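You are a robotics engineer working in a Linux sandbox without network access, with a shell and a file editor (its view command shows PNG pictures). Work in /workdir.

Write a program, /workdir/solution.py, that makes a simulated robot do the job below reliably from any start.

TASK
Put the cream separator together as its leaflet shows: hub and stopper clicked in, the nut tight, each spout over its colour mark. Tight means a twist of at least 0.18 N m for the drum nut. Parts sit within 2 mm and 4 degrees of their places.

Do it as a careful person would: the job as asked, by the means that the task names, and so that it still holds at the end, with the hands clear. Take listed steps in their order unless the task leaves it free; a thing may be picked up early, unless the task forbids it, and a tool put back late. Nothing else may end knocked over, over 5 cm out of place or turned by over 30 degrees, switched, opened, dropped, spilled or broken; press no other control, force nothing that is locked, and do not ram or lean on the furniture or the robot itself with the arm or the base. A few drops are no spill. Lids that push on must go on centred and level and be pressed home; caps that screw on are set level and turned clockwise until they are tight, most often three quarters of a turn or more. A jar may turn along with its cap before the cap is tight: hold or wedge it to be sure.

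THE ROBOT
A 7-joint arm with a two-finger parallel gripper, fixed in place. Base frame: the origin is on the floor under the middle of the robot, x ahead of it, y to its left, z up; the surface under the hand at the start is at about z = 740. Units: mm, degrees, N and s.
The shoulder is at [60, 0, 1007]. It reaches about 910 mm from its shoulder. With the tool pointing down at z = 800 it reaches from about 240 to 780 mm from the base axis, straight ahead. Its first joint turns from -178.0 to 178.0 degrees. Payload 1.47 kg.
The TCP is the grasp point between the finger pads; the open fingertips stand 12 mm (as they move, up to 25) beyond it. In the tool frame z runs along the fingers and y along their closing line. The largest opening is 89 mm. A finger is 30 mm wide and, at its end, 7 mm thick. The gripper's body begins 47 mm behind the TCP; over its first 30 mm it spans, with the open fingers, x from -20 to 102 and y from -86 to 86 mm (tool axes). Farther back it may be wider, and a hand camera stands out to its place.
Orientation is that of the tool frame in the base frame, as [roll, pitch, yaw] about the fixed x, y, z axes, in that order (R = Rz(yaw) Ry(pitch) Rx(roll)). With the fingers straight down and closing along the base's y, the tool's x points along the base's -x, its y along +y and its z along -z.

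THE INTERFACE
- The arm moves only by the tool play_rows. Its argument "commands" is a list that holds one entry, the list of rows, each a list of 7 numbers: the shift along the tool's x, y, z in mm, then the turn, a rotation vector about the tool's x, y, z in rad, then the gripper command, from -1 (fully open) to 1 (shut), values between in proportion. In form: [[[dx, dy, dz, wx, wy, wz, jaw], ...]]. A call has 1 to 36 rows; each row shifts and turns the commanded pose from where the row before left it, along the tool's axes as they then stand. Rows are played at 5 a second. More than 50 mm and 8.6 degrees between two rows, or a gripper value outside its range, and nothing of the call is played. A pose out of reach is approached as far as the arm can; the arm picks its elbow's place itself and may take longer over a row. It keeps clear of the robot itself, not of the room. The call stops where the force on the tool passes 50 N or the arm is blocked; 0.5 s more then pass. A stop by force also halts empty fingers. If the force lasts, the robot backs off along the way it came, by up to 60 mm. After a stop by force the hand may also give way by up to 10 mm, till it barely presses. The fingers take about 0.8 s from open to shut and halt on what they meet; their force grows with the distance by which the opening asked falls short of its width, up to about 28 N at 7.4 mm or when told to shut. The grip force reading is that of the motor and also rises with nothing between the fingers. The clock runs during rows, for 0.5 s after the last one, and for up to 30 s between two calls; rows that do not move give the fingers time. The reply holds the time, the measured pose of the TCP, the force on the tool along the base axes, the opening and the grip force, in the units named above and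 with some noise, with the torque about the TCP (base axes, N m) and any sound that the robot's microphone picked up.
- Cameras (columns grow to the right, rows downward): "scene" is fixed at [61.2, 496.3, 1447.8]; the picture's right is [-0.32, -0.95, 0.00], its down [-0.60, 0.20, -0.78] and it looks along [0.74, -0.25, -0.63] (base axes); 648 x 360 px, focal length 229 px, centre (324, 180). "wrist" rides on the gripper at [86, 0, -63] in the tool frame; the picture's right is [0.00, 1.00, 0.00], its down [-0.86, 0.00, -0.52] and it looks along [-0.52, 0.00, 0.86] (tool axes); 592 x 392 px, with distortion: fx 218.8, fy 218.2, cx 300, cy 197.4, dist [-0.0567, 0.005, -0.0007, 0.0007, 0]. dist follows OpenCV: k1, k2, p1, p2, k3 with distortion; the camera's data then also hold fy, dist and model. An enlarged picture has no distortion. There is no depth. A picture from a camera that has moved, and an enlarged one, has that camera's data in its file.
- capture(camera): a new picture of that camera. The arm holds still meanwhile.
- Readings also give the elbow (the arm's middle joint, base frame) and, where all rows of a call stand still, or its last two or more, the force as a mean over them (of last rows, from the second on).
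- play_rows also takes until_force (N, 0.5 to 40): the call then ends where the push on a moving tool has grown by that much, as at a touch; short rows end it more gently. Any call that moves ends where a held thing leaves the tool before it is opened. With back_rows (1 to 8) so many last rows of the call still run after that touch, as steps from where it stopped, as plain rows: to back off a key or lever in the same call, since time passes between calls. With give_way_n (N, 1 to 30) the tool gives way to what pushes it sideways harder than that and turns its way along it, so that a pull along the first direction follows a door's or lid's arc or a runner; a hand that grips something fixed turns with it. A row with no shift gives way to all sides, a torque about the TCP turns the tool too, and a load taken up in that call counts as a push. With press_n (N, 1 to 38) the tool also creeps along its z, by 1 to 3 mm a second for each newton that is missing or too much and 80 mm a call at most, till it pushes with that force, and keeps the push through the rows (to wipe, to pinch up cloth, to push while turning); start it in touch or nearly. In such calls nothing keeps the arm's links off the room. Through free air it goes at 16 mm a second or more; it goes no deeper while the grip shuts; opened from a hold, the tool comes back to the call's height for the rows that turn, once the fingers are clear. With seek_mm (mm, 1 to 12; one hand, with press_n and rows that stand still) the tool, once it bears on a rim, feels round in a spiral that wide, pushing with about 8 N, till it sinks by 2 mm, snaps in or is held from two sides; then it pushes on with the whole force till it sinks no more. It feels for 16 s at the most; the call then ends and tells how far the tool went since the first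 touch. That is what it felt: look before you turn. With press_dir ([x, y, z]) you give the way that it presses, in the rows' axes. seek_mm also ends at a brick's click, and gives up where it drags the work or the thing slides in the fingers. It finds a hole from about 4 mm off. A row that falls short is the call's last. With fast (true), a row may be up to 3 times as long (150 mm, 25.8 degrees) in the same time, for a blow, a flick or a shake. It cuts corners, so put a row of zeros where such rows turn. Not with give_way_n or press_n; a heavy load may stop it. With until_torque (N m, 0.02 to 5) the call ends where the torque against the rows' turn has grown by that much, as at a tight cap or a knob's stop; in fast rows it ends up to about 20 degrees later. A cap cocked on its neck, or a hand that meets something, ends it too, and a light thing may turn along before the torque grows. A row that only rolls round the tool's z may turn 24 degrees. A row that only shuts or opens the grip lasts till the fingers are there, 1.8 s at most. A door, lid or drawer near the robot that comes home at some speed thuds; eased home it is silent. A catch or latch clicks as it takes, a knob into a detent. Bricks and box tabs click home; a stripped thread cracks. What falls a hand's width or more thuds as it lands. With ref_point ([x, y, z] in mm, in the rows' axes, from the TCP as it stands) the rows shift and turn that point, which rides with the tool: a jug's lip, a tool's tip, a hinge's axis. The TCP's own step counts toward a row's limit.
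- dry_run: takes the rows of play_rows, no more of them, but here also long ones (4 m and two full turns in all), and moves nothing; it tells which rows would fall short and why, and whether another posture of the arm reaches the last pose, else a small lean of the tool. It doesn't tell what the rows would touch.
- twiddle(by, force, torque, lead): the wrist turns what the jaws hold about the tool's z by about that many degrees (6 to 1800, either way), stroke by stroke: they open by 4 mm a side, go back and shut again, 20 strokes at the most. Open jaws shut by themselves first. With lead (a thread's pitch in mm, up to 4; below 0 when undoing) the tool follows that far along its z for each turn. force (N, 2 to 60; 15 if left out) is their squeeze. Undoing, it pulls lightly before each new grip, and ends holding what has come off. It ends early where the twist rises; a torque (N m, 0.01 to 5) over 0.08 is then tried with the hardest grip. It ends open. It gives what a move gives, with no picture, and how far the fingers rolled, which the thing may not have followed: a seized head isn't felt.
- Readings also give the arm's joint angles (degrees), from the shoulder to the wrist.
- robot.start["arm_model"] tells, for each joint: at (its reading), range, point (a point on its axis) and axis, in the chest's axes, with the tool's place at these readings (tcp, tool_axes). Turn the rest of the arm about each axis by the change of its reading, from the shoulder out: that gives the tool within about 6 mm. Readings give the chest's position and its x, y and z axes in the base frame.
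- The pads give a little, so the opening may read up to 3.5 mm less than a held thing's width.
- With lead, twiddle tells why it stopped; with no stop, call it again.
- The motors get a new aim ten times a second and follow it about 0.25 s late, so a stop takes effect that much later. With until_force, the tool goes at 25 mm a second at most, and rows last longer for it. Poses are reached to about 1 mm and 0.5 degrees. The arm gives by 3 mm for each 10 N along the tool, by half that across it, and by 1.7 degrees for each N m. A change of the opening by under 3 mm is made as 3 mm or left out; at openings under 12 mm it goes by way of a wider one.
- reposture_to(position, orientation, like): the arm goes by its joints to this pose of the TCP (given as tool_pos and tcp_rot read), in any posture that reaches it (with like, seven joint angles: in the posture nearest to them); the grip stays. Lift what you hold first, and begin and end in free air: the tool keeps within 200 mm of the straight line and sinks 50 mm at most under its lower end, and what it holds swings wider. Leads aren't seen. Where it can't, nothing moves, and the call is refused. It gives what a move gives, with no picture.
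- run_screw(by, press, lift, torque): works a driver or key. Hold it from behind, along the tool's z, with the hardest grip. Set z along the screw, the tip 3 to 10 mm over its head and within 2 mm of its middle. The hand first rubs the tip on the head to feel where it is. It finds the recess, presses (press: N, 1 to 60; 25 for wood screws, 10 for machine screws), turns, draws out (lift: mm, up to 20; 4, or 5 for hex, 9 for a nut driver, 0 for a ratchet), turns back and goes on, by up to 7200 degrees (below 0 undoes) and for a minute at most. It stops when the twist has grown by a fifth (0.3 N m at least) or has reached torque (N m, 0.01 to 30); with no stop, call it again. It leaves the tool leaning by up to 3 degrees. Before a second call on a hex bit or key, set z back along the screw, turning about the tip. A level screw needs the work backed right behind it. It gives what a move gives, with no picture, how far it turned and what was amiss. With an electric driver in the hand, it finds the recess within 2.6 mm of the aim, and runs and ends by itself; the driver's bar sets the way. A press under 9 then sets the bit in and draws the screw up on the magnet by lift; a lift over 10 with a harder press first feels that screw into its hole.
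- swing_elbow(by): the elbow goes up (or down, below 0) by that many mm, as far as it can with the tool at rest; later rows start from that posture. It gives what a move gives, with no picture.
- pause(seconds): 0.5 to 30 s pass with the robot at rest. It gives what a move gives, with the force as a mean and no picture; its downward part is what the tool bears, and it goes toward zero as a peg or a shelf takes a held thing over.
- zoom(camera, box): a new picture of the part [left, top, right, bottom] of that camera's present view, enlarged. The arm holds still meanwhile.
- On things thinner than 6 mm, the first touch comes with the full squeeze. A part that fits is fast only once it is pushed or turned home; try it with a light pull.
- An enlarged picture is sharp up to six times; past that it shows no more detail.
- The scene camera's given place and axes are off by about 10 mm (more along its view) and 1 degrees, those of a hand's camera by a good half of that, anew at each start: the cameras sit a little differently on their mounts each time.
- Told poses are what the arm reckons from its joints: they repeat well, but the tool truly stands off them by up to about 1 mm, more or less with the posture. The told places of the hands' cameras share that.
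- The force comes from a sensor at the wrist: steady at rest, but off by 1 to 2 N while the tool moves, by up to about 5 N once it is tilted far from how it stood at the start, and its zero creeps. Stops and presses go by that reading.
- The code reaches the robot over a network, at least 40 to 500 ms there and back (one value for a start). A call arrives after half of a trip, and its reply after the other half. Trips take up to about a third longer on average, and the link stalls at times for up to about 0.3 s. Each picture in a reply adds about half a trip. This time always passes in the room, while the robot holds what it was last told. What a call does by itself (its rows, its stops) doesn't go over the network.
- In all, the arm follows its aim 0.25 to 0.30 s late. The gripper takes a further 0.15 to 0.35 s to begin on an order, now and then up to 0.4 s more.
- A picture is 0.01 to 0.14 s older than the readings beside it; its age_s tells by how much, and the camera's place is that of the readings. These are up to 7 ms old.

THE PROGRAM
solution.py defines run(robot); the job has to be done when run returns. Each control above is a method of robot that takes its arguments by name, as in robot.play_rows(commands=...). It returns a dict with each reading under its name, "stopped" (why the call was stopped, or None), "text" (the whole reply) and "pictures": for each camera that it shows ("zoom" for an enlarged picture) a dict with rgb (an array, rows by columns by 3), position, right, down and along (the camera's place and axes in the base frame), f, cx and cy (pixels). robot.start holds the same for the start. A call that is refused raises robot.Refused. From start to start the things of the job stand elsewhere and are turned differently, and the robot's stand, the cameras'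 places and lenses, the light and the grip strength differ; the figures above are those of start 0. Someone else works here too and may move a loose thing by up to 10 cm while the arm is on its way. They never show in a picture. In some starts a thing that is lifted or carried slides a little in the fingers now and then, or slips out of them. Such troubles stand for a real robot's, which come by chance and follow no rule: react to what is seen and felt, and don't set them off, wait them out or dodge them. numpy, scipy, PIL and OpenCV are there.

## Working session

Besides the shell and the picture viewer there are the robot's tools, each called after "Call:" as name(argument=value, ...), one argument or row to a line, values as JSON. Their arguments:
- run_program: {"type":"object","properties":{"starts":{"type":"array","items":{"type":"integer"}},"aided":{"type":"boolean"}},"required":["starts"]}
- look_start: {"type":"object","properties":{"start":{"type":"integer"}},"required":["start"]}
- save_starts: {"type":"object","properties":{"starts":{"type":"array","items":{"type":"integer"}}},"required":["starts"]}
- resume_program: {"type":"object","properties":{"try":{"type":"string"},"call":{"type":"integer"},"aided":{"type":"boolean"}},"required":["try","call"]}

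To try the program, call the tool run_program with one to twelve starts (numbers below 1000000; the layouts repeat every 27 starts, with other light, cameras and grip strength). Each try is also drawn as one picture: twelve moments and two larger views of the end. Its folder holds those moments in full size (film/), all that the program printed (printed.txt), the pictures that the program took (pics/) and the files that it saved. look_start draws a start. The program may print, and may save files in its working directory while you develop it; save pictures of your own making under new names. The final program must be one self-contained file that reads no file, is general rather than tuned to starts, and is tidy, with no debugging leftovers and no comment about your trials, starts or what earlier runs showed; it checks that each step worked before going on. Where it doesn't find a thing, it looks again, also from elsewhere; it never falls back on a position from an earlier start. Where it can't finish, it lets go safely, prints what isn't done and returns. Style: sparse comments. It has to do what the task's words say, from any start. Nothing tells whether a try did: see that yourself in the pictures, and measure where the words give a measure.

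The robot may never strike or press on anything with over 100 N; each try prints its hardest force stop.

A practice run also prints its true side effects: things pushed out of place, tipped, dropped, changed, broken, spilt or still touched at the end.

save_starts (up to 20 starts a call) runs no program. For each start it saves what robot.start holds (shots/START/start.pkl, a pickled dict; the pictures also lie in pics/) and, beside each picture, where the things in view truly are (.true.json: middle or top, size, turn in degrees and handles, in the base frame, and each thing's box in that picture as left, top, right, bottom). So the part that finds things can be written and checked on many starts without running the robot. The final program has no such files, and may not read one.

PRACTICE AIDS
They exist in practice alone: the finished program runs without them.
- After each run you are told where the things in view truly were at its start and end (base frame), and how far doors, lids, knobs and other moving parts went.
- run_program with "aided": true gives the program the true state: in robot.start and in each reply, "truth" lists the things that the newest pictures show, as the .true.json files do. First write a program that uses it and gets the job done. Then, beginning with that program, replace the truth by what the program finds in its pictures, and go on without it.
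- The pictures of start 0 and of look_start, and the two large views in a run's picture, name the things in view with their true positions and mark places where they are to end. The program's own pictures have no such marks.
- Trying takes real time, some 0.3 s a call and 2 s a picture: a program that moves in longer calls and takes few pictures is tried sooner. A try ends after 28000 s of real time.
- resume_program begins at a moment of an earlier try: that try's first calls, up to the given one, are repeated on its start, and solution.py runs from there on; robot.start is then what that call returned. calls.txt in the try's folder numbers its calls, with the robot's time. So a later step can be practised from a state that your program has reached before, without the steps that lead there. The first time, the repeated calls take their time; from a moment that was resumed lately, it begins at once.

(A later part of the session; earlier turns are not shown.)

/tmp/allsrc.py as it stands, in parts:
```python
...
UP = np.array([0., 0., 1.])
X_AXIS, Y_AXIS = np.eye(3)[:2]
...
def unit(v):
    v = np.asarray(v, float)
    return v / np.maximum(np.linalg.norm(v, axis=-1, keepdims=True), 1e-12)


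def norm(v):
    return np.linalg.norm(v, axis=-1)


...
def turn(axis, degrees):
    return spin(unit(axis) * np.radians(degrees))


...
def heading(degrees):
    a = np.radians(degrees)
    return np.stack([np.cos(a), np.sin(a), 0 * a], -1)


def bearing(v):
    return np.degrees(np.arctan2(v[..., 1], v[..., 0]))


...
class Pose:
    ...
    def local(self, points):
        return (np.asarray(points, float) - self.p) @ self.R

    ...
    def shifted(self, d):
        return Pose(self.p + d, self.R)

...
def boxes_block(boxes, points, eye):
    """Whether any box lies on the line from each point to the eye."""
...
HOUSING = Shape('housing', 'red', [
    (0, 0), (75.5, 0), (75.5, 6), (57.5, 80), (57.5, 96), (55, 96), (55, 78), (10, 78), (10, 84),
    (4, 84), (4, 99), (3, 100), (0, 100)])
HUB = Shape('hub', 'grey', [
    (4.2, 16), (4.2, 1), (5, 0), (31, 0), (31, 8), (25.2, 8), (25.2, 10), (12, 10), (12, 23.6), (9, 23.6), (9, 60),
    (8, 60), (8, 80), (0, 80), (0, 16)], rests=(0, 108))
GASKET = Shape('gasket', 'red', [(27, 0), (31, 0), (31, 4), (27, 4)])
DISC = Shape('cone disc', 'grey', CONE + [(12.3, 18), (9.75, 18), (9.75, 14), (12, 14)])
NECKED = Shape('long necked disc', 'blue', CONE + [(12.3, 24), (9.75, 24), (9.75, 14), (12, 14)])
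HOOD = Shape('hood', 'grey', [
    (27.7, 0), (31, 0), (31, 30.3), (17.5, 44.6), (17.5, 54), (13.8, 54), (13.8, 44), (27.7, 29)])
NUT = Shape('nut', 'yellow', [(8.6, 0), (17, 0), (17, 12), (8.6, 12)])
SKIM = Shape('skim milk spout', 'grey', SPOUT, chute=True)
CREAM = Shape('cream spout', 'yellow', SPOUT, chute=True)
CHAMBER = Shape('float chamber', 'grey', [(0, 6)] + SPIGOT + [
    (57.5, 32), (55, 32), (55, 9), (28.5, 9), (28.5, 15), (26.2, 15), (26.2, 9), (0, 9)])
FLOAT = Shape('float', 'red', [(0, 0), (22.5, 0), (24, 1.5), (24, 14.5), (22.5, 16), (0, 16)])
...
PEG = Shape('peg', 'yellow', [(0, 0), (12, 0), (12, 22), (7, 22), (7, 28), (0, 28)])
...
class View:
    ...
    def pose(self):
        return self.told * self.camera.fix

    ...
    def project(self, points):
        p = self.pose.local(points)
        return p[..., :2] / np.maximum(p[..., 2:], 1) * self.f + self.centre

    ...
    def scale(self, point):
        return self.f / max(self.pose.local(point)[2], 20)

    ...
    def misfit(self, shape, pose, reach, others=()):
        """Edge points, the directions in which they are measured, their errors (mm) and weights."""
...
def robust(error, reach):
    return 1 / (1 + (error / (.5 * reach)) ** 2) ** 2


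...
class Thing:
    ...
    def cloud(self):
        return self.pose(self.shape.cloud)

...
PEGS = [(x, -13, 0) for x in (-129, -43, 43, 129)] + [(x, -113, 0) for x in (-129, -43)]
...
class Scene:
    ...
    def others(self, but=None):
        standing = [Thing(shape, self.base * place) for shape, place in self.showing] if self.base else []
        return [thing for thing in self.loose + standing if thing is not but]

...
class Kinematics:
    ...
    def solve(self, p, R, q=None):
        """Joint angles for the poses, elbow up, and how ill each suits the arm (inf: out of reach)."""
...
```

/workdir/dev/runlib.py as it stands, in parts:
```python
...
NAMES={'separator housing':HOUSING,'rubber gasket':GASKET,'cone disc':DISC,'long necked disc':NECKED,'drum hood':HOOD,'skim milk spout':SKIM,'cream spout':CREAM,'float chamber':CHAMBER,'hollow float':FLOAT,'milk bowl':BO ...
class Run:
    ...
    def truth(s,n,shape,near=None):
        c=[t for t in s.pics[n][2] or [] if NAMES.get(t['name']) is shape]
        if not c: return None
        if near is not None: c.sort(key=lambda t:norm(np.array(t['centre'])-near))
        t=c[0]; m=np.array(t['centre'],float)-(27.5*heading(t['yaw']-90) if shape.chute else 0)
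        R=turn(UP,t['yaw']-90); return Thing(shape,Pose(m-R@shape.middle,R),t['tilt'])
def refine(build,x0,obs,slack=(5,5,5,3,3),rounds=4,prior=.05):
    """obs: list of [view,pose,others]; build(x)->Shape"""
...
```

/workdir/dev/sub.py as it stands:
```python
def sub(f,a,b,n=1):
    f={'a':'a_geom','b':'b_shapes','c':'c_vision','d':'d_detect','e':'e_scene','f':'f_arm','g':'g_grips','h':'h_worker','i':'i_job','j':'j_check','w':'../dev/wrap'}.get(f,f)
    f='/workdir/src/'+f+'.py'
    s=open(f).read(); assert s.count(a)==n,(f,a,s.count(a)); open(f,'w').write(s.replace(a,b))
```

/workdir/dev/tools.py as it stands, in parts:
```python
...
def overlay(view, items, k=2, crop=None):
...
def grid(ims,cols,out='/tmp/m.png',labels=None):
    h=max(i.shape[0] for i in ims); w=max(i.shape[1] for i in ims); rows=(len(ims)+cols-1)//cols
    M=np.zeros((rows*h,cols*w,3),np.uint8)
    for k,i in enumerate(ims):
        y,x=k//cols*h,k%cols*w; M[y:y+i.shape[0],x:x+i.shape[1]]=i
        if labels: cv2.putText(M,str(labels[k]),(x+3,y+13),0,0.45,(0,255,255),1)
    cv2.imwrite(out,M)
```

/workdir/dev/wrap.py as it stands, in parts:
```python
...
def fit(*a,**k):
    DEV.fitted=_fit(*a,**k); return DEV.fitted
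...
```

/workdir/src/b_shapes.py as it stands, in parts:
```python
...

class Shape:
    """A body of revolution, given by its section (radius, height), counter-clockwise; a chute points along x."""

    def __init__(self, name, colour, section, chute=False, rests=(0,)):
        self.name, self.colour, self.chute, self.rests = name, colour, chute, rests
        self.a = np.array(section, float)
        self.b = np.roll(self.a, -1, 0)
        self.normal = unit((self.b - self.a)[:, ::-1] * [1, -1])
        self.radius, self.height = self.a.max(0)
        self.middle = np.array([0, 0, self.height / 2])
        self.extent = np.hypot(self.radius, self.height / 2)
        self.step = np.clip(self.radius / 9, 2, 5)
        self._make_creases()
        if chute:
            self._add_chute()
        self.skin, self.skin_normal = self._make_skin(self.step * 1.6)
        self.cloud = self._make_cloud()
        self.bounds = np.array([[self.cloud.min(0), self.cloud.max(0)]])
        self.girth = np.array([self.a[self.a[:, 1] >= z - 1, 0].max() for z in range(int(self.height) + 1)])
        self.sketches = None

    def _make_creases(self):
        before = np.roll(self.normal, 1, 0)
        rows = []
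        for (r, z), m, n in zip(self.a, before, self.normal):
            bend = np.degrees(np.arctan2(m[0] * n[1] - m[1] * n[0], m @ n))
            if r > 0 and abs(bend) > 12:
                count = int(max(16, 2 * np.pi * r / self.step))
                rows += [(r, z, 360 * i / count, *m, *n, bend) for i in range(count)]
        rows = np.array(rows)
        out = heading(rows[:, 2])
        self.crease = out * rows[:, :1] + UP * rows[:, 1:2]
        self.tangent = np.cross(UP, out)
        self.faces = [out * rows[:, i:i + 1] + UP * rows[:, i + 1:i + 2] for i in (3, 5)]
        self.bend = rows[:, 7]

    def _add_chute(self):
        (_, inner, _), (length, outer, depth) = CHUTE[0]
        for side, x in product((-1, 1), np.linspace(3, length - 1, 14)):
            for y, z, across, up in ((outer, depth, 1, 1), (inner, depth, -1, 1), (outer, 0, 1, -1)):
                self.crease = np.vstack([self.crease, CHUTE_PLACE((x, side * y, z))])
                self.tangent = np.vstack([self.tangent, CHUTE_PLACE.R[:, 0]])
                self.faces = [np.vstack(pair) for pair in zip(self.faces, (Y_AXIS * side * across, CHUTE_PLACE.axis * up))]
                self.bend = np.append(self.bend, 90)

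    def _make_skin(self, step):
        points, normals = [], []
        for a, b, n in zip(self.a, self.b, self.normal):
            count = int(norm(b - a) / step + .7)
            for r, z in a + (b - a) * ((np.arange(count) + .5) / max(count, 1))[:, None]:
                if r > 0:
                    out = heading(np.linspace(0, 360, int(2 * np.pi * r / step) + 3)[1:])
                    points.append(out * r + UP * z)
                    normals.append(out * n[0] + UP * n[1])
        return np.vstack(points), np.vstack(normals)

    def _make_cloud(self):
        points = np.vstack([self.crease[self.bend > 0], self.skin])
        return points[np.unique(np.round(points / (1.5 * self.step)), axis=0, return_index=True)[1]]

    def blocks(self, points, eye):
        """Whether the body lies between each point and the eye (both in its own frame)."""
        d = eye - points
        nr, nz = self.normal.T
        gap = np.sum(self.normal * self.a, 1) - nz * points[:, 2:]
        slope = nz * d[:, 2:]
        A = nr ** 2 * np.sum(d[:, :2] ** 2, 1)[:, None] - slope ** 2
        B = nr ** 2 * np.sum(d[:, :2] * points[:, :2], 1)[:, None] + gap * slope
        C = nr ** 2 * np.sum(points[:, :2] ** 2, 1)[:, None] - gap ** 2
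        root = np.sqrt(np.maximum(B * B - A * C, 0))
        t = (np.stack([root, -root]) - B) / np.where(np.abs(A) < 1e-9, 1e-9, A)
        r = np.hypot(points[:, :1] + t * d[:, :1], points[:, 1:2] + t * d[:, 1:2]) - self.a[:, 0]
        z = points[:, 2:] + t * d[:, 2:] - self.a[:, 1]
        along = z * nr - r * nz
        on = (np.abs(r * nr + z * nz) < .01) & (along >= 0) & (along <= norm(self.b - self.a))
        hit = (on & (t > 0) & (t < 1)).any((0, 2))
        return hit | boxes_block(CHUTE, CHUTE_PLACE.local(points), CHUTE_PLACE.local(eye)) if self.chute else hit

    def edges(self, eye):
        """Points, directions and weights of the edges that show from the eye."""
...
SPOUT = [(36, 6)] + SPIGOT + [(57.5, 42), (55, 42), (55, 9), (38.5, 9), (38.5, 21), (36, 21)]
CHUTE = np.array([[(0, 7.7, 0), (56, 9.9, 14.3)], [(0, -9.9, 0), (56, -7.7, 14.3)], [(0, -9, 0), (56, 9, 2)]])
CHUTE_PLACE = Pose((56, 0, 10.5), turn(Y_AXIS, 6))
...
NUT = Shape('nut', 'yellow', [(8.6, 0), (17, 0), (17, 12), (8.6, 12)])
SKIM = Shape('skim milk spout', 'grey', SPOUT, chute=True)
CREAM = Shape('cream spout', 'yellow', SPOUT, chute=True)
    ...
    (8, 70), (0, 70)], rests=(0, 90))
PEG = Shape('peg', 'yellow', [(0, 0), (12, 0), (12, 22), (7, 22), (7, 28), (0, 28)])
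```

View /tmp/m.png

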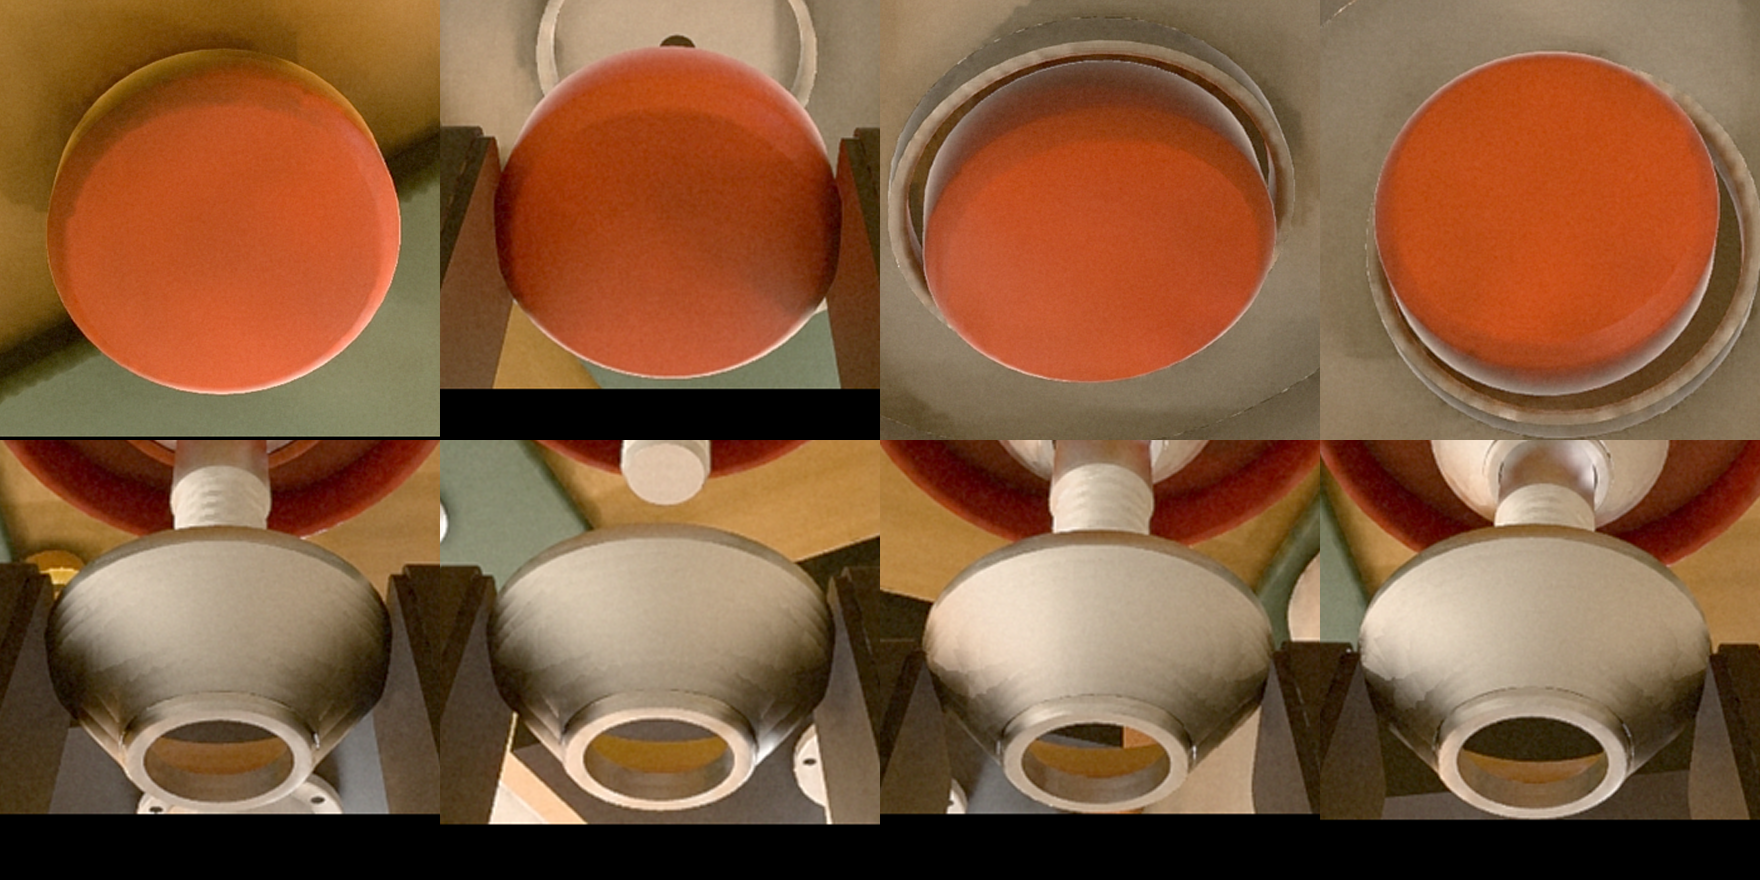

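```bash
cd /workdir && cat > /tmp/a.py <<'E'
import sys; sys.path.insert(0,'/workdir/dev')
from runlib import *
r=Run('030'); ims=[]
obs=[]
for n in (152,154,180,182,184,210,212,252,254,284,286,143,171,201,229,242,275):
    v=r[n]; t=r.truth(n,DISC,v.tool((0,0,40))); obs.append([v,t.pose.shifted([-1,0,0])])
T=[o[1] for o in obs]
def build(x):
    R,h,rc,zc,rn,rb,zb=x
    return Shape('d','grey',[(23.5,0),(R,0),(R,h),(rc,zc),(rn,zc),(rn,18),(rb,18),(rb,zb),(12,zb)])
x=refine(build,[25,2.7,13.3,16,12.3,9.75,14],obs,(3,3,.7,3,.1),5)
print([np.round(o[1].p-t.p,1).tolist() for o,t in zip(obs,T)])
sh=build(x)
for v,po in obs[2:6]: ims.append(overlay(v,[(sh,po)],k=3,crop=440))
obs=[]
for n in (621,623,636,640,652,679,706,733):
    v=r[n]; t=r.truth(n,FLOAT)
    if t.score<2: obs.append([v,t.pose.shifted([-1,0,0])])
T=[o[1] for o in obs]; print(len(obs))
def build(x):
    R,a,b=x
    return Shape('d','red',[(0,0),(R-a,0),(R,b),(R,16-b),(R-a,16),(0,16)])
x=refine(build,[24,3,3],obs,(3,3,.5,1.5,.1),5)
print([(np.round(o[1].p-t.p,1).tolist(),round(o[1].tilt,1)) for o,t in zip(obs,T)])
sh=build(x)
for v,po in obs[:4]: ims.append(overlay(v,[(sh,po)],k=3,crop=440))
grid(ims,4)
E
python3 /tmp/a.py
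```

```text
[25.05  2.8  13.14 16.05 12.12  9.64 13.93] sd [0.04 0.07 0.07 0.07 0.03 0.02 0.05] score 0.685
[25.09  2.84 13.07 16.14 11.99  9.63 13.87] sd [0.04 0.07 0.06 0.07 0.03 0.02 0.05] score 0.711
[25.09  2.81 13.05 16.23 11.94  9.62 13.85] sd [0.04 0.07 0.06 0.07 0.03 0.02 0.05] score 0.727
[25.09  2.79 13.04 16.29 11.93  9.61 13.85] sd [0.04 0.07 0.06 0.07 0.03 0.02 0.05] score 0.728
[25.08  2.78 13.04 16.32 11.92  9.61 13.85] sd [0.04 0.07 0.06 0.07 0.03 0.02 0.05] score 0.729
[[-0.0, 0.5, -0.4], [0.0, 0.4, -0.1], [-0.5, 0.3, 0.4], [-0.1, 0.4, -0.2], [0.5, 0.4, 0.3], [0.6, 0.1, 0.1], [-0.5, 0.2, -0.1], [0.2, 0.6, -0.1], [-0.4, -0.2, 0.1], [0.0, 0.5, 0.6], [0.4, 0.8, 0.7], [0.3, 0.6, 0.1], [-0.3, 0.5, -0.1], [-0.5, 0.5, -0.1], [0.2, -0.0, -0.2], [0.3, -0.4, -0.3], [0.3, -0.3, 0.1]]
6
[24.    2.92  3.02] sd [0.05 0.09 0.08] score 0.735
[24.01  2.88  3.07] sd [0.05 0.09 0.09] score 0.747
[24.02  2.87  3.08] sd [0.05 0.08 0.09] score 0.747
[24.03  2.87  3.09] sd [0.05 0.08 0.09] score 0.748
[24.03  2.88  3.09] sd [0.05 0.08 0.09] score 0.749
[([0.9, 0.4, -0.2], 1.2), ([0.9, 0.4, 0.1], 1.9), ([-0.2, 0.3, 0.2], 1.4), ([-0.1, -0.8, 0.3], 1.0), ([0.0, 0.2, 0.3], 1.7), ([0.1, 0.1, 0.1], 1.3)]
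```

View /tmp/m.png

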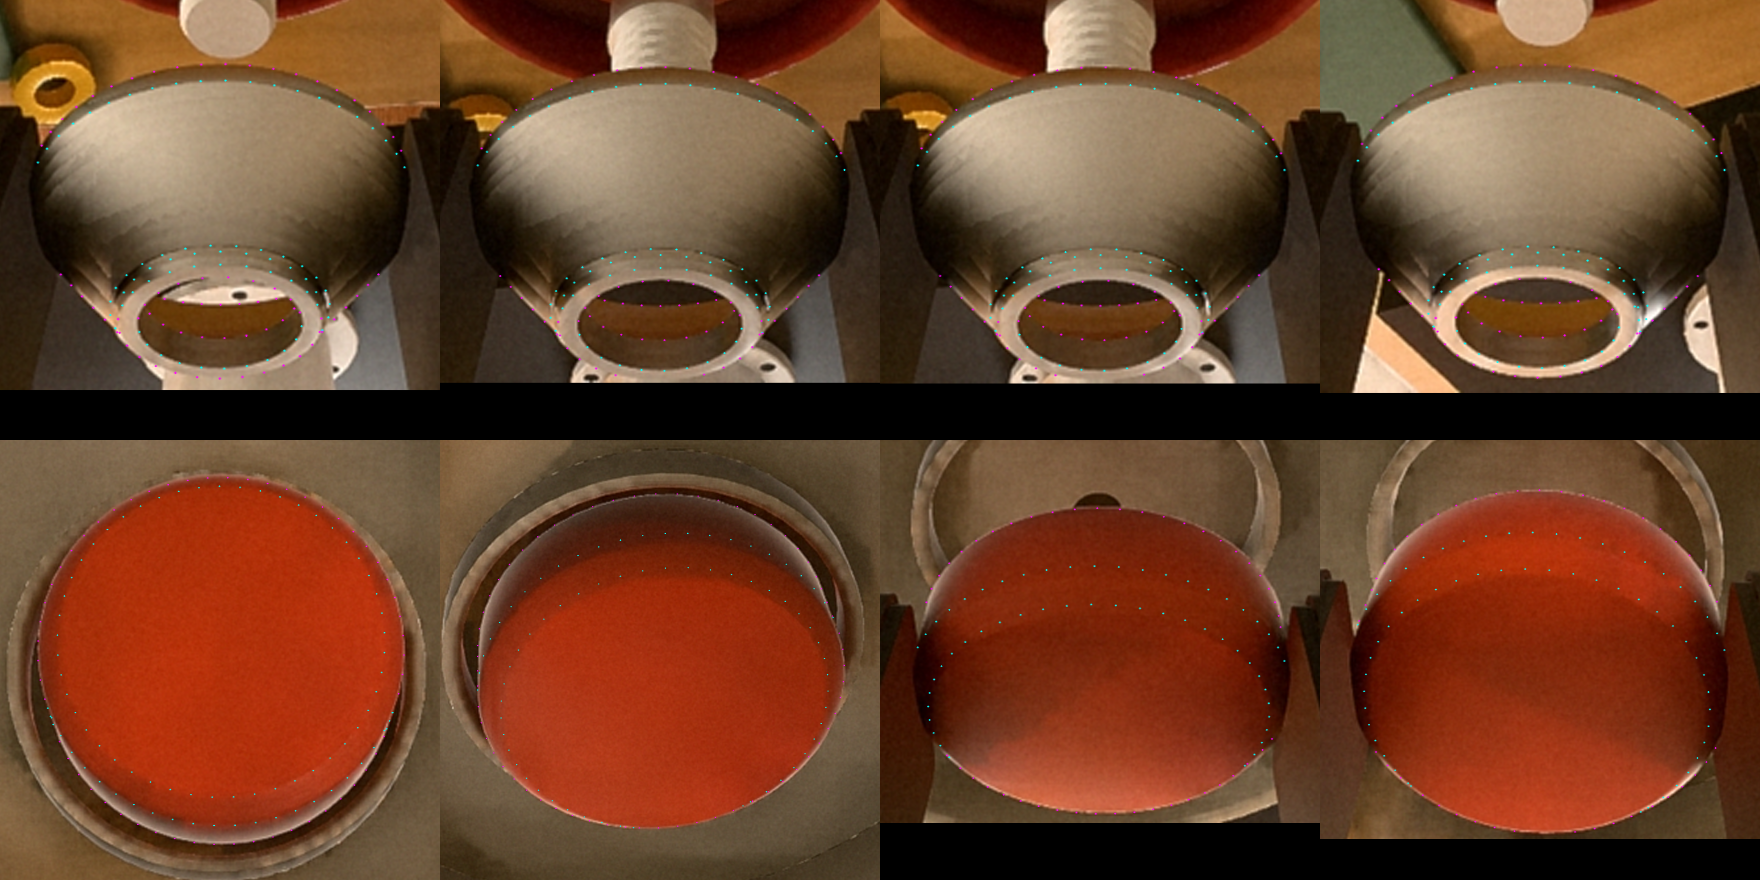

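```bash
cd /workdir && python3 - <<'E'
import sys; sys.path.insert(0,'dev')
from sub import sub
sub('b',"CONE = [(23.5, 0), (25, 0), (25, 2.7), (13.3, 16), (12.3, 16)]","CONE = [(23.5, 0), (25, 0), (25, 2.8), (13, 16.2), (12, 16.2)]")
sub('b',"[(12.3, 18), (9.75, 18), (9.75, 14), (12, 14)]","[(12, 18), (9.6, 18), (9.6, 13.9), (12, 13.9)]")
sub('b',"[(12.3, 24), (9.75, 24), (9.75, 14), (12, 14)]","[(12, 24), (9.6, 24), (9.6, 13.9), (12, 13.9)]")
sub('b',"[(0, 0), (22.5, 0), (24, 1.5), (24, 14.5), (22.5, 16), (0, 16)]","[(0, 0), (21, 0), (24, 3), (24, 13), (21, 16), (0, 16)]")
E
cat >> dev/runlib.py <<'E'
def refine_all(sh,obs,slack=(3,3,1.,2,1),rounds=4):
    rs=sorted(set(sh.a[:,0])-{0}); zs=sorted(set(sh.a[:,1])-{0,sh.height}); x0=np.array(rs+zs)
    def build(x):
        R=dict(zip(rs,x[:len(rs)])); Z=dict(zip(zs,x[len(rs):]))
        return Shape(sh.name,sh.colour,[(R.get(r,r),Z.get(z,z)) for r,z in sh.a],chute=sh.chute)
    import io,contextlib
    b=io.StringIO()
    with contextlib.redirect_stdout(b): x=refine(build,x0,obs,slack,rounds,prior=1.)
    L=b.getvalue().split('score '); print(sh.name,len(obs),L[1][:5],L[-1][:5],' '.join('%s%g%+.2f'%('r' if i<len(rs) else 'z',a,d) for i,(a,d) in enumerate(zip(x0,x-x0)) if abs(d)>.08))
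    return build(x)
E
cat > /tmp/a.py <<'E'
import sys; sys.path.insert(0,'/workdir/dev')
from runlib import *
r=Run('030')
for sh,ns in ((HUB,(68,78,80,88)),(GASKET,(118,139)),(NECKED,(320,322)),(HOOD,(344,353,355,364,377,379)),(NUT,(377,379,399)),(SKIM,(428,437,439,530,532,545,548)),(CREAM,(551,560,562,570)),(CHAMBER,(597,599,607,621,623,636,650)),(HOUSING,(78,80,88,128,130,139,152,154,424,437,439,548))):
    obs=[]
    for n in ns:
        v=r[n]; t=r.truth(n,sh)
        if t is None: continue
        oth=[tuple(o) for o in (r.truth(n,s) for s in (HUB,HOOD,NUT,SKIM,CREAM,CHAMBER,FLOAT,HOUSING) if s is not sh) if o]
        obs.append([v,t.pose.shifted([-1,0,0]),oth])
    refine_all(sh,obs)
E
python3 /tmp/a.py
```

```text
hub 4 0.634 0.714 r8-0.21 r9-0.12 r12-0.10 r25.2+0.70 z8+0.09 z10-0.37 z23.6+0.12
gasket 2 0.781 0.790 
long necked disc 2 0.663 0.727 r9.6+0.09 r12-0.34 r25+0.28 z2.8+0.10 z13.9-0.14 z16.2-0.08
hood 6 0.680 0.750 r13.8-0.17 r17.5-0.36 r31+0.25 z30.3-0.39 z44-0.10 z44.6+0.40
nut 3 0.741 0.742 r17+0.11
skim milk spout 7 0.649 0.725 r50.3+0.33 r55-0.23 r57.5-0.09 z2-0.32 z6+0.31 z9-0.10 z21-0.69
cream spout 4 0.648 0.743 r38.5+0.11 r55-0.36 r57.5+0.09 z6+0.61 z9+0.17 z21-0.66
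float chamber 7 0.681 0.702 r28.5+0.09 r55-0.23 r57.5+0.21 z6+0.38 z9+0.08 z15+0.14
housing 12 0.532 0.575 r57.5+0.17 r75.5+0.59 z6+0.46 z80+0.28 z96-0.80
```

```bash
cd /workdir && python3 - <<'E'
import sys; sys.path.insert(0,'dev')
from sub import sub
sub('b',"(25.2, 8), (25.2, 10), (12, 10), (12, 23.6), (9, 23.6), (9, 60),\n    (8, 60), (8, 80)","(25.8, 8), (25.8, 9.8), (12, 9.8), (12, 23.7), (8.9, 23.7),\n    (8.9, 60), (7.8, 60), (7.8, 80)")
sub('b',"(31, 0), (31, 30.3), (17.5, 44.6), (17.5, 54), (13.8, 54), (13.8, 44)","(31.1, 0), (31.1, 30), (17.1, 45), (17.1, 54), (13.6, 54), (13.6, 44)")
sub('b',"(55, 42), (55, 9), (38.5, 9), (38.5, 21), (36, 21)","(54.7, 42), (54.7, 9), (38.5, 9), (38.5, 20.3), (36, 20.3)")
sub('b',"(55, 32), (55, 9)","(54.7, 32), (54.7, 9)")
sub('b',"(54.1, 6), (57.5, 6)]","(54.1, 6.3), (57.5, 6.3)]")
sub('b',"(75.5, 0), (75.5, 6), (57.5, 80), (57.5, 96), (55, 96)","(76, 0), (76, 6.2), (57.6, 80), (57.6, 95.7), (55, 95.7)")
E
awk -F'|' '{t=substr($1,2)+0} t>=960 && t<1130' runs/030_start20/printed.txt | grep -E "play_rows|lowered" | sed 's/stopped in row//; s/the force on the tool changed by as much as was ask//' | cut -c1-150;  awk -F'|' '{t=substr($1,2)+0} t>=712 && t<731' runs/030_start20/printed.txt | grep -E "play_rows|lowered" | sed 's/stopped in row//; s/the force on the tool changed by as much as was ask//' | cut -c1-150
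```

```text
[ 976|1279]      . play_rows 444  9: e [] [486.0, -14.2, 884.4] F [-0.1, 0.7, 0.9] w 3.6
[ 980|1294]      . play_rows 448  4: e [] [487.7, -13.7, 887.5] F [-0.6, -0.6, 1.1] w 3.6
[ 985|1307]      . play_rows 452  8: e [] [485.0, -13.3, 885.4] F [0.1, -1.6, 1.4] w 3.6
[ 990|1327]      . play_rows 456  7: e [] [486.1, -13.6, 883.6] F [1.4, 0.5, 1.6] w 3.6
[ 994|1347]      . play_rows 460  5: e [] [486.2, -12.9, 884.1] F [-0.5, -1.9, 1.7] w 3.6
[ 998|1366]      . play_rows 464  5: e [] [484.2, -14.5, 886.1] F [1.8, 0.4, 1.2] w 3.6
[1002|1379]      . play_rows 468  5: e [] [488.3, -13.5, 887.8] F [-0.5, -1.0, 0.7] w 3.6
[1007|1391]      . play_rows 472  7: e [] [485.2, -12.8, 885.1] F [0.7, -3.2, 1.7] w 3.6
[1012|1412]      . play_rows 476  7: e [] [486.9, -15.2, 885.4] F [-0.6, -0.1, 1.3] w 3.6
[1016|1427]      . play_rows 480  6: e [] [486.7, -13.4, 885.4] F [-0.1, -2.1, 1.3] w 3.6
[1021|1446]      . play_rows 484  6: e [] [483.6, -14.4, 886.3] F [1.6, 0.4, 1.7] w 3.6
[1025|1462]      . play_rows 488  6: e [] [487.4, -14.5, 888.2] F [0.7, 0.6, 0.9] w 3.6
[1030|1475]      . play_rows 492  8: e [] [485.8, -12.3, 885.0] F [0.7, -3.1, 2.1] w 3.6
[1035|1495]      . play_rows 496  6: e [] [484.7, -15.2, 886.4] F [0.8, 0.8, 2.1] w 3.2
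[1054|1529]      . play_rows 507  9: e [] [485.1, -18.4, 887.7] F [0.1, 0.2, 2.0] w 3.2
[1054|1529]   lowered [-1.6, -1.4, -0.2] F [0.1, 0.2, 2.0] q [-9, -1, 18, 135, -36, 52, -63]
[1122|1604]      . play_rows 537  9: e [] [401.6, -70.3, 883.6] F [0.4, -2.8, 0.3] w 5.2
[1127|1613]      . play_rows 541  6: e [] [400.8, -70.9, 881.3] F [0.1, -1.6, 0.5] w 5.2
[1127|1613]   lowered [0.9, 0.0, -0.3] F [0.1, -1.6, 0.5] q [-45, 2, 27, 129, 9, 73, 22]
[ 717| 775]      . play_rows 383  9: e [] [434.0, -24.3, 936.7] F [-0.5, -0.6, 0.7] w 33.2
[ 721| 784]      . play_rows 387  6: e [] [435.8, -24.6, 934.8] F [2.5, 0.0, -1.4] w 33.2
[ 725| 792]      . play_rows 391  4: e [] [432.7, -23.9, 936.6] F [-0.4, -0.8, 0.5] w 33.2
[ 730| 801]      . play_rows 395  6: e [] [435.9, -24.8, 933.7] F [1.3, 0.0, -1.0] w 33.2
[ 730| 801]   lowered [2.2, -0.2, 10.5] F [1.3, 0.0, -1.0] q [21, 1, -8, 123, -28, 81, -42]
```

```bash
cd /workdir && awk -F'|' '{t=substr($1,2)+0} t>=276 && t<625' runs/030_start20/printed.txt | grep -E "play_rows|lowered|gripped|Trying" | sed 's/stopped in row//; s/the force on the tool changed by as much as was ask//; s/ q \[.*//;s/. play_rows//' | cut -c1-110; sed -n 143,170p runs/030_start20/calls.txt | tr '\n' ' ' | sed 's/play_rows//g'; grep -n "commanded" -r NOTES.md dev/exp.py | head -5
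```

```text
[ 287| 293]   gripped w 48.0 short -3.0
[ 305| 311]       158  29:  [] [432.4, -25.6, 888.1] F [0.5, -0.4, -0.3] w 48.0
[ 305| 311]   lowered [1.2, -0.0, 34.6] F [0.5, -0.4, -0.3]
[ 321| 321]       167  8: e [] [433.9, -27.1, 876.4] F [-0.5, -0.4, 0.8] w 23.6
[ 341| 337]   gripped w 48.4 short -1.9
[ 360| 362]       188  30:  [] [435.5, -27.7, 884.5] F [0.6, 0.7, -0.5] w 48.4
[ 360| 362]   lowered [1.4, -0.5, 26.2] F [0.6, 0.7, -0.5]
[ 376| 374]       197  8: e [] [433.9, -27.5, 881.6] F [-0.3, -0.5, 0.7] w 23.6
[ 398| 394]   gripped w 48.0 short -2.5
[ 418| 418]       216  30:  [] [433.8, -27.4, 887.2] F [3.2, 0.9, -1.6] w 48.0
[ 418| 418]   lowered [1.1, -0.2, 24.3] F [3.2, 0.9, -1.6]
[ 433| 430]       225  8: e [] [433.7, -27.2, 886.8] F [-0.1, -0.4, 0.3] w 23.2
[ 448| 450]       233  2: e [] [352.9, 148.0, 782.3] F [-0.4, -0.7, 0.9] w 58.4
[ 476| 475]       246  10:  [] [353.5, 144.7, 774.5] F [-0.2, -0.4, 0.3] w 58.0
[ 479| 482]   gripped w 48.4 short 0.7
[ 495| 503]       258  22:  [] [428.5, -29.5, 908.4] F [0.2, -0.3, -0.2] w 48.4
[ 502| 513]   lowered [1.0, -0.2, 2.8] F [1.7, 1.3, 0.6]
[ 518| 525]       271  9: e [] [433.9, -27.3, 891.7] F [0.0, -0.3, 0.6] w 23.2
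[ 538| 551]   gripped w 48.4 short 0.9
[ 556| 574]       290  20:  [] [429.7, -26.6, 914.6] F [-0.1, -0.5, 0.0] w 48.4
[ 560| 580]       294  4: e [] [430.6, -26.6, 915.6] F [-0.2, -0.4, 0.4] w 48.4
[ 566| 588]       298  14:  [] [428.9, -26.4, 895.3] F [-0.4, -0.4, 0.4] w 48.4
[ 566| 588]   lowered [-0.8, 0.4, 13.5] F [-0.4, -0.4, 0.4]
[ 581| 601]       307  9: e [] [434.7, -27.3, 896.9] F [-0.1, -0.8, 0.6] w 23.2
[ 599| 617]   gripped w 24.0 short -0.0
[ 618| 637]       326  22:  [] [430.5, -27.5, 929.5] F [0.8, -0.4, -0.1] w 23.6
[ 624| 648]   lowered [1.4, 0.4, 3.5] F [1.7, -1.7, 2.2]
143 276.3 s zoom 144 278.8 s  145 282.1 s  146 282.9 s  147 285.4 s  148 287.2 s  149 288.8 s  150 290.3 s  151 293.5 s  152 293.6 s zoom 153 295.2 s  154 295.3 s zoom 155 296.5 s  156 297.4 s  157 298.2 s  158 304.6 s  159 305.9 s  160 307.4 s  161 308.8 s  162 310.5 s  163 311.6 s  164 313.2 s  165 314.1 s  166 318.9 s  167 321.1 s  168 322.6 s  169 325.4 s  170 329.1 s  
```

```bash
cd /workdir && python3 - <<'E'
import sys; sys.path.insert(0,'dev')
from sub import sub
s=open('src/b_shapes.py').read()
a=s.index('class Shape:'); b=s.index('    def _make_skin')
s=s[:a]+'''class Shape:
    """A body of revolution, given by its section (radius, height), counter-clockwise, and bars fixed to it."""

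    def __init__(self, name, colour, section, bars=(), bar_frame=Pose(), rests=(0,)):
        self.name, self.colour, self.rests = name, colour, rests
        self.bars, self.bar_frame = np.array(bars, float).reshape(-1, 2, 3), bar_frame
        self.round = not len(bars)
        self.a = np.array(section, float)
        self.b = np.roll(self.a, -1, 0)
        self.normal = unit((self.b - self.a)[:, ::-1] * [1, -1])
        self.radius, self.height = self.a.max(0)
        self.middle = np.array([0, 0, self.height / 2])
        self.extent = np.hypot(self.radius, self.height / 2)
        self.step = np.clip(self.radius / 9, 2, 5)
        rows = [*self._round_creases(), *self._bar_creases()]
        self.crease, self.tangent, *self.faces, self.bend = map(np.array, zip(*rows))
        self.skin, self.skin_normal = self._make_skin(self.step * 1.6)
        self.cloud = self._make_cloud()
        self.bounds = np.array([[self.cloud.min(0), self.cloud.max(0)]])
        self.girth = np.array([self.a[self.a[:, 1] >= z - 1, 0].max() for z in range(int(self.height) + 1)])
        self.sketches = None

    def _round_creases(self):
        """Points on the creases: place, direction, the two faces' normals and the angle between them."""
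        for (r, z), m, n in zip(self.a, np.roll(self.normal, 1, 0), self.normal):
            bend = np.degrees(np.arctan2(m[0] * n[1] - m[1] * n[0], m @ n))
            if r > 0 and abs(bend) > 12:
                for out in heading(np.linspace(0, 360, int(max(16, 2 * np.pi * r / self.step)), endpoint=False)):
                    yield out * r + UP * z, np.cross(UP, out), out * m[0] + UP * m[1], out * n[0] + UP * n[1], bend

    def _bar_creases(self):
        axes = self.bar_frame.R.T
        for box, k, i, j in product(self.bars, range(3), (0, 1), (0, 1)):
            length = box[1, k] - box[0, k]
            count = int(length / (self.step + length / 60) + .4)
            for t in (np.arange(count) + .5) / max(count, 1):
                p = np.roll([box[0, k] + t * length, box[i, k - 2], box[j, k - 1]], k)
                yield self.bar_frame(p), axes[k], axes[k - 2] * (2 * i - 1), axes[k - 1] * (2 * j - 1), 90.

'''+s[b:]
open('src/b_shapes.py','w').write(s)
sub('b',"        return hit | boxes_block(CHUTE, CHUTE_PLACE.local(points), CHUTE_PLACE.local(eye)) if self.chute else hit","        return hit | boxes_block(self.bars, self.bar_frame.local(points), self.bar_frame.local(eye))")
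s=open('src/b_shapes.py').read()
a=s.index('CHUTE = np'); b=s.index('CONE =')
s=s[:a]+"CHUTE = [[(0, 7.7, 0), (56, 9.9, 14.3)], [(0, -9.9, 0), (56, -7.7, 14.3)]], Pose((56, 0, 10.5), turn(Y_AXIS, 6))\n"+s[b:]
s=s.replace("SPOUT, chute=True)","SPOUT, *CHUTE)")
s=s.replace("PEG = Shape('peg', 'yellow', [(0, 0), (12, 0), (12, 22), (7, 22), (7, 28), (0, 28)])\n","""PEG = Shape('peg', 'warm', [(0, 0), (12, 0), (12, 22), (7, 22), (7, 28), (0, 28)])
SLAB, SLAB_CORE = [(-164, -159, -10), (164, 159, 0)], [(0, -10), (150, -10), (150, -9), (0, -9)]
RAILS = [[(26, -148, 0), (33, -78, 8)], [(53, -148, 0), (60, -78, 8)]]
BOARDS = [Shape('drum board', 'green', SLAB_CORE, [SLAB, *RAILS]),
          Shape('spout board', 'green', SLAB_CORE, [SLAB, [(117, -38, 0), (153, -2, 18)]])]

""")
open('src/b_shapes.py','w').write(s)
E
grep -n "\.chute" src/*.py dev/wrap.py dev/runlib.py | cut -c1-170
```

```text
src/d_detect.py:29:        if big.shape.chute:
src/d_detect.py:78:    pose, share = fit([(shape, Pose())], pose, views, reach, (*slack, 20 if shape.chute else .1), others, frame)
src/d_detect.py:125:                if shape.chute:
src/i_job.py:55:        yaws = [self.mark(shape)] if shape.chute else range(0, 360, 20)
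src/i_job.py:89:                key = i if thing.shape.chute else (grip, *np.round([*local.R[2], local.p[2], norm(local.p)], 2))
src/i_job.py:262:        R = turn(UP, self.marks[shape][1]) if shape.chute else swing(now.axis, UP) @ now.R
src/i_job.py:330:        if fits and thing.shape.chute:
src/i_job.py:431:            scene.built.append((shape, Pose(UP * height, thing.pose.R if shape.chute else np.eye(3))))
dev/wrap.py:27:            m=np.array(t['centre'])-(27.5*heading(t['yaw']-90) if shape.chute else 0); c.append((norm(pose(shape.middle)-m),pose(shape.middle)-m,t))
dev/wrap.py:30:    return 'err %s tilt %.1f/%d'%(r1(d),pose.tilt,t['tilt'])+(' yaw %.1f'%wrap(bearing(pose.R[:,0])-t['yaw']+90) if shape.chute else '')
dev/runlib.py:15:        t=c[0]; m=np.array(t['centre'],float)-(27.5*heading(t['yaw']-90) if shape.chute else 0)
dev/runlib.py:39:        return Shape(sh.name,sh.colour,[(R.get(r,r),Z.get(z,z)) for r,z in sh.a],chute=sh.chute)
```

```bash
cd /workdir && python3 - <<'E'
import sys; sys.path.insert(0,'dev')
from sub import sub
sub('b',"        self.round = not len(bars)\n        self.a = np.array(section, float)\n","        self.has_chute = bool(bars and section)\n        self.a = np.array(section, float).reshape(-1, 2)\n")
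sub('b',"self.radius, self.height = self.a.max(0)","self.radius, self.height = self.a.max(0) if section else np.abs(self.bars).max((0, 1))[::2]")
sub('b',"self.girth = np.array([self.a[self.a[:, 1] >= z - 1, 0].max() for z in range(int(self.height) + 1)])","self.girth = np.array([self.a[self.a[:, 1] >= z - 1, 0].max(initial=0) for z in range(int(self.height) + 1)])")
sub('b',"        points, normals = [], []\n","        points, normals = [np.zeros((0, 3))], [np.zeros((0, 3))]\n")
sub('b',"SLAB, SLAB_CORE = [(-164, -159, -10), (164, 159, 0)], [(0, -10), (150, -10), (150, -9), (0, -9)]","SLAB = [(-164, -159, -10), (164, 159, 0)]")
sub('b',"SLAB_CORE","()",2)
E
sed -i 's/shape\.chute/shape.has_chute/g' src/*.py dev/wrap.py dev/runlib.py dev/data.py; sed -i 's/,chute=sh.chute)/,sh.bars.tolist(),sh.bar_frame)/' dev/runlib.py
cat > /tmp/a.py <<'E'
import sys; sys.path.insert(0,'/workdir/dev')
from runlib import *
r=Run('030'); ims=[]
ns=[n for n in sorted(r.pics) if n<=64][-18:]; V=[r[n] for n in ns]
b0=Pose((443.5,242.5,750),turn(UP,-90)); b1=Pose((427,-302,750),turn(UP,-90))
t=time.time()
P0,s=fit([(BOARDS[0],Pose())],b0,V,5.,(10,10,.02,.01,3)); print(P0.p,bearing(P0.R[:,0]),s,time.time()-t)
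P1,s=fit([(BOARDS[1],Pose())],b1,V,5.,(10,10,.02,.01,3)); print(P1.p,bearing(P1.R[:,0]),s)
pegs=[(PEG,P0*Pose(p)) for p in PEGS]
def crop(n,items,c,R=75):
    v=r[n]; k=440/2/(R*v.scale(c)); im=overlay(v,items,k=k); u=(v.project(c)+.5)*k; return cv2.warpAffine(im,np.array([[1,0,220-u[0]],[0,1,220-u[1]]]),(440,440))
for n in (118,242,570): ims.append(crop(n,[(BOARDS[0],P0)]+pegs,P0((43,-113,0))))
for n in (229,): ims.append(crop(n,[(BOARDS[0],P0)]+pegs,P0((129,-13,0))))
c=P1((135,-20,0))
for n in sorted(ns,key=lambda n:norm(r[n].project(c)-r[n].size/2))[:3]+[611]: ims.append(crop(n,[(BOARDS[1],P1)],c,50))
grid(ims,4)
E
python3 /tmp/a.py
```

```text
[439.88388801 241.65867206 750.00108382] -90.34864330868369 0.34382694979104544 0.09316515922546387
[ 423.67189431 -305.36804558  750.00010204] -89.66343671966153 0.2539918697938399
```

View /tmp/m.png

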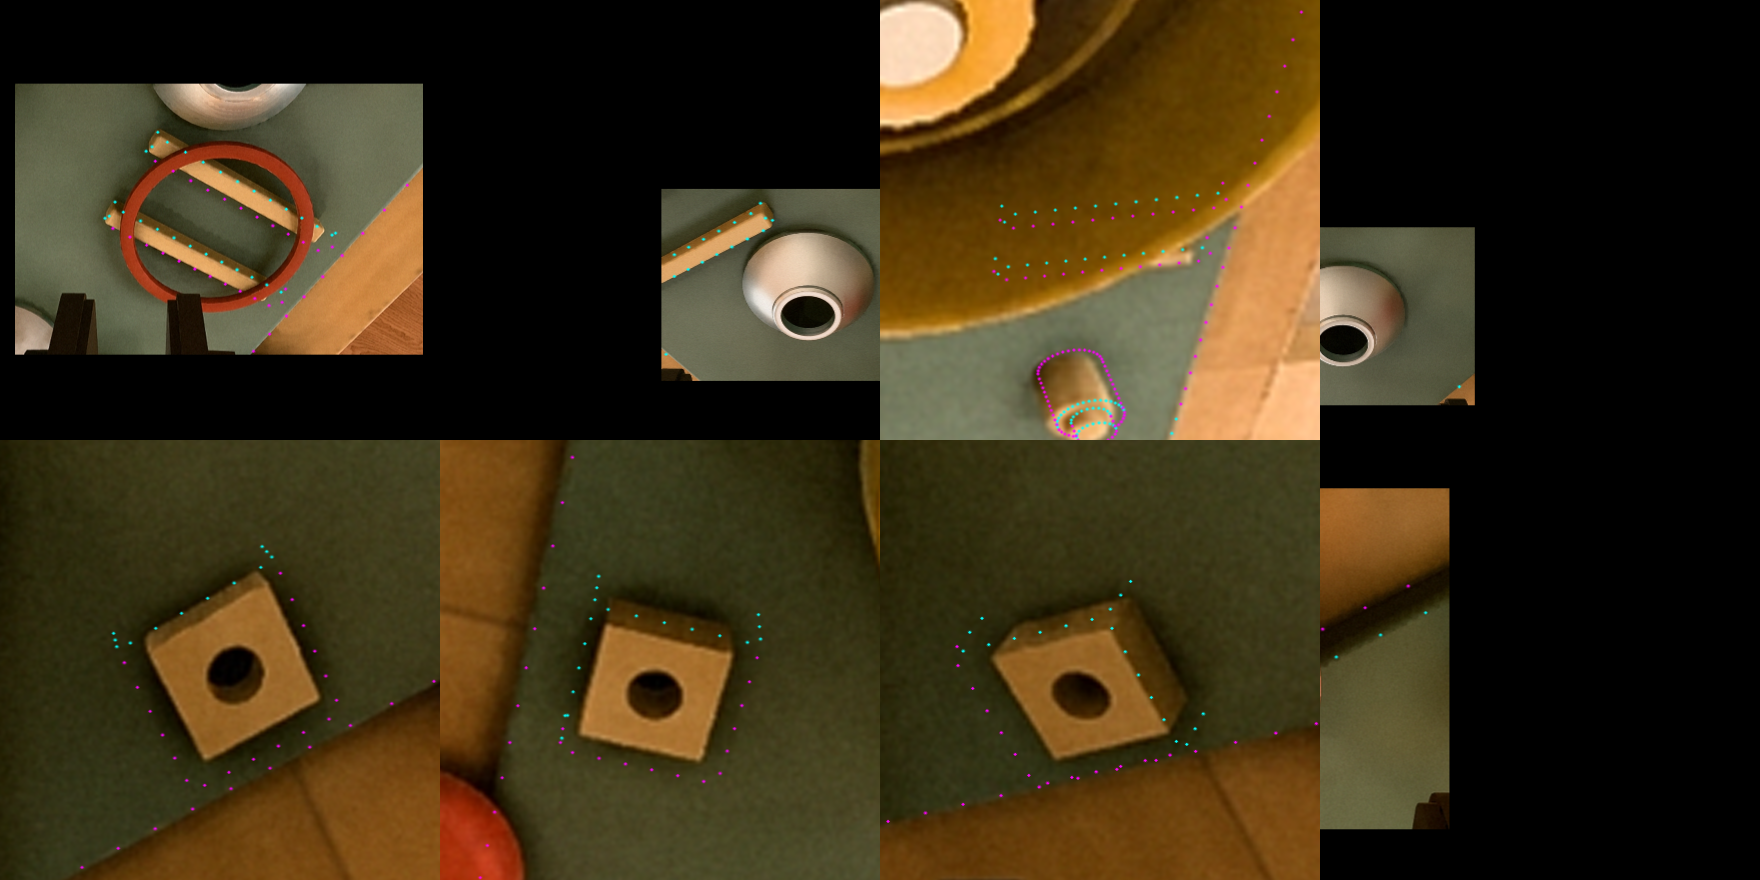

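```bash
cd /workdir && cat >> dev/runlib.py <<'E'
def joint(build,x0,views,reaches=(5,4,3,2,1.5,1,1),others=lambda v:[]):
    x=np.array(x0,float)
    for reach in reaches:
        items=build(x); alts=[]
        for i in range(len(x)):
            y=x.copy(); y[i]+=.01; alts.append(build(y))
        H=np.eye(len(x))*.02; g=np.zeros(len(x))
        for v in views:
            for k,(sh,po) in enumerate(items):
                p,d,e,w,c=v.misfit(sh,po,reach,items[:k]+items[k+1:]+others(v))
                if len(p)<3: continue
                kk=w*c*robust(e,reach*1.2); J=[]
                for alt in alts:
                    s2,p2=alt[k]; q=p2(s2.edges(p2.local(v.pose.p))[0]); dd=q[np.argmin(norm(p[:,None]-q[None]),1)]-p
                    J.append(np.where(norm(dd)<.1,np.sum(dd*d,1)/.01,0))
                J=np.array(J).T; H+=J.T@(J*kk[:,None]); g+=J.T@(kk*e)
        x=x+np.linalg.solve(H,g)
    print(x.round(1).tolist(),'sd',(.5/np.sqrt(np.diag(H))).round(1).tolist()); return x
E
cat > /tmp/a.py <<'E'
import sys; sys.path.insert(0,'/workdir/dev')
from runlib import *
r=Run('030'); ims=[]
ns=[n for n in sorted(r.pics) if n<=64][-18:]
def b1(x):
    px,py,a,sx,sy,cx,cy,h,z=x
    return [(Shape('b','green',(),[[(-sx,-sy,-10),(sx,sy,0)],[(cx-h,cy-h,0),(cx+h,cy+h,z)]]),Pose((px,py,750),turn(UP,a)))]
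x1=joint(b1,[424,-305,-90,164,159,134,-20,14,16],[r[n] for n in ns])
def b0(x):
    px,py,a,sx,sy,gx,gy,gap,w,l,z,dx,y0,y1,R,H,rr,hh=x
    P=Pose((px,py,750),turn(UP,a)); peg=Shape('p','warm',[(0,0),(R,0),(R,H),(rr,H),(rr,hh),(0,hh)])
    return [(Shape('b','green',(),[[(-sx,-sy,-10),(sx,sy,0)]]+[[(gx+s*gap-w,gy-l,0),(gx+s*gap+w,gy+l,z)] for s in(-1,1)]),P)]+[(peg,P*Pose((k*dx,y,0))) for k,y in((-1.5,y0),(-.5,y0),(.5,y0),(1.5,y0),(-1.5,y1),(-.5,y1))]
late=[182,184,210,252,254,284,286,320,322,353,355,364,118,242,545,548,570,515,517,424]
late=[n for n in late if n in r.pics]
def oth(v):
    n=[k for k in r.cache if r.cache[k] is v][0]; o=[]
    for t in r.pics[n][2]:
        sh=NAMES.get(t['name'])
        if sh: o.append(tuple(r.truth(n,sh,np.array(t['centre']))))
    return o
x0=joint(b0,[440,241.5,-90,164,159,43,-112,13.5,3.5,34,8,86,-13,-113,12,22,7,28],[r[n] for n in ns[::2]+late],(3,2,1.5,1,1),oth)
def crop(n,items,c,R=75):
    v=r[n]; k=440/2/(R*v.scale(c)); im=overlay(v,items,k=k); u=(v.project(c)+.5)*k; return cv2.warpAffine(im,np.array([[1,0,220-u[0]],[0,1,220-u[1]]]),(440,440))
I=b0(x0); ims.append(crop(118,I,I[0][1]((43,-113,0)),50)); ims.append(crop(286,I,I[4][1].p,50)); ims.append(crop(286,I,I[0][1]((43,-113,0)),50))
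I=b1(x1); c=I[0][1]((135,-20,0))
for n in sorted(ns,key=lambda n:norm(r[n].project(c)-r[n].size/2))[2:3]: ims.append(crop(n,I,c,50))
grid(ims,4)
E
time python3 /tmp/a.py
```

```text
[424.2, -305.4, -89.6, 164.6, 159.6, 135.4, -19.5, 14.0, 14.6] sd [0.1, 0.1, 0.0, 0.1, 0.1, 0.1, 0.1, 0.1, 0.2]
[440.4, 241.6, -90.2, 164.3, 159.0, 43.0, -112.2, 14.0, 3.0, 33.7, 8.2, 86.0, -10.5, -111.5, 11.8, 20.7, 7.0, 26.9] sd [0.0, 0.0, 0.0, 0.0, 0.0, 0.0, 0.1, 0.0, 0.0, 0.1, 0.0, 0.0, 0.0, 0.1, 0.0, 0.1, 0.0, 0.1]
real	0m8.615s
user	0m8.478s
sys	0m0.320s
```

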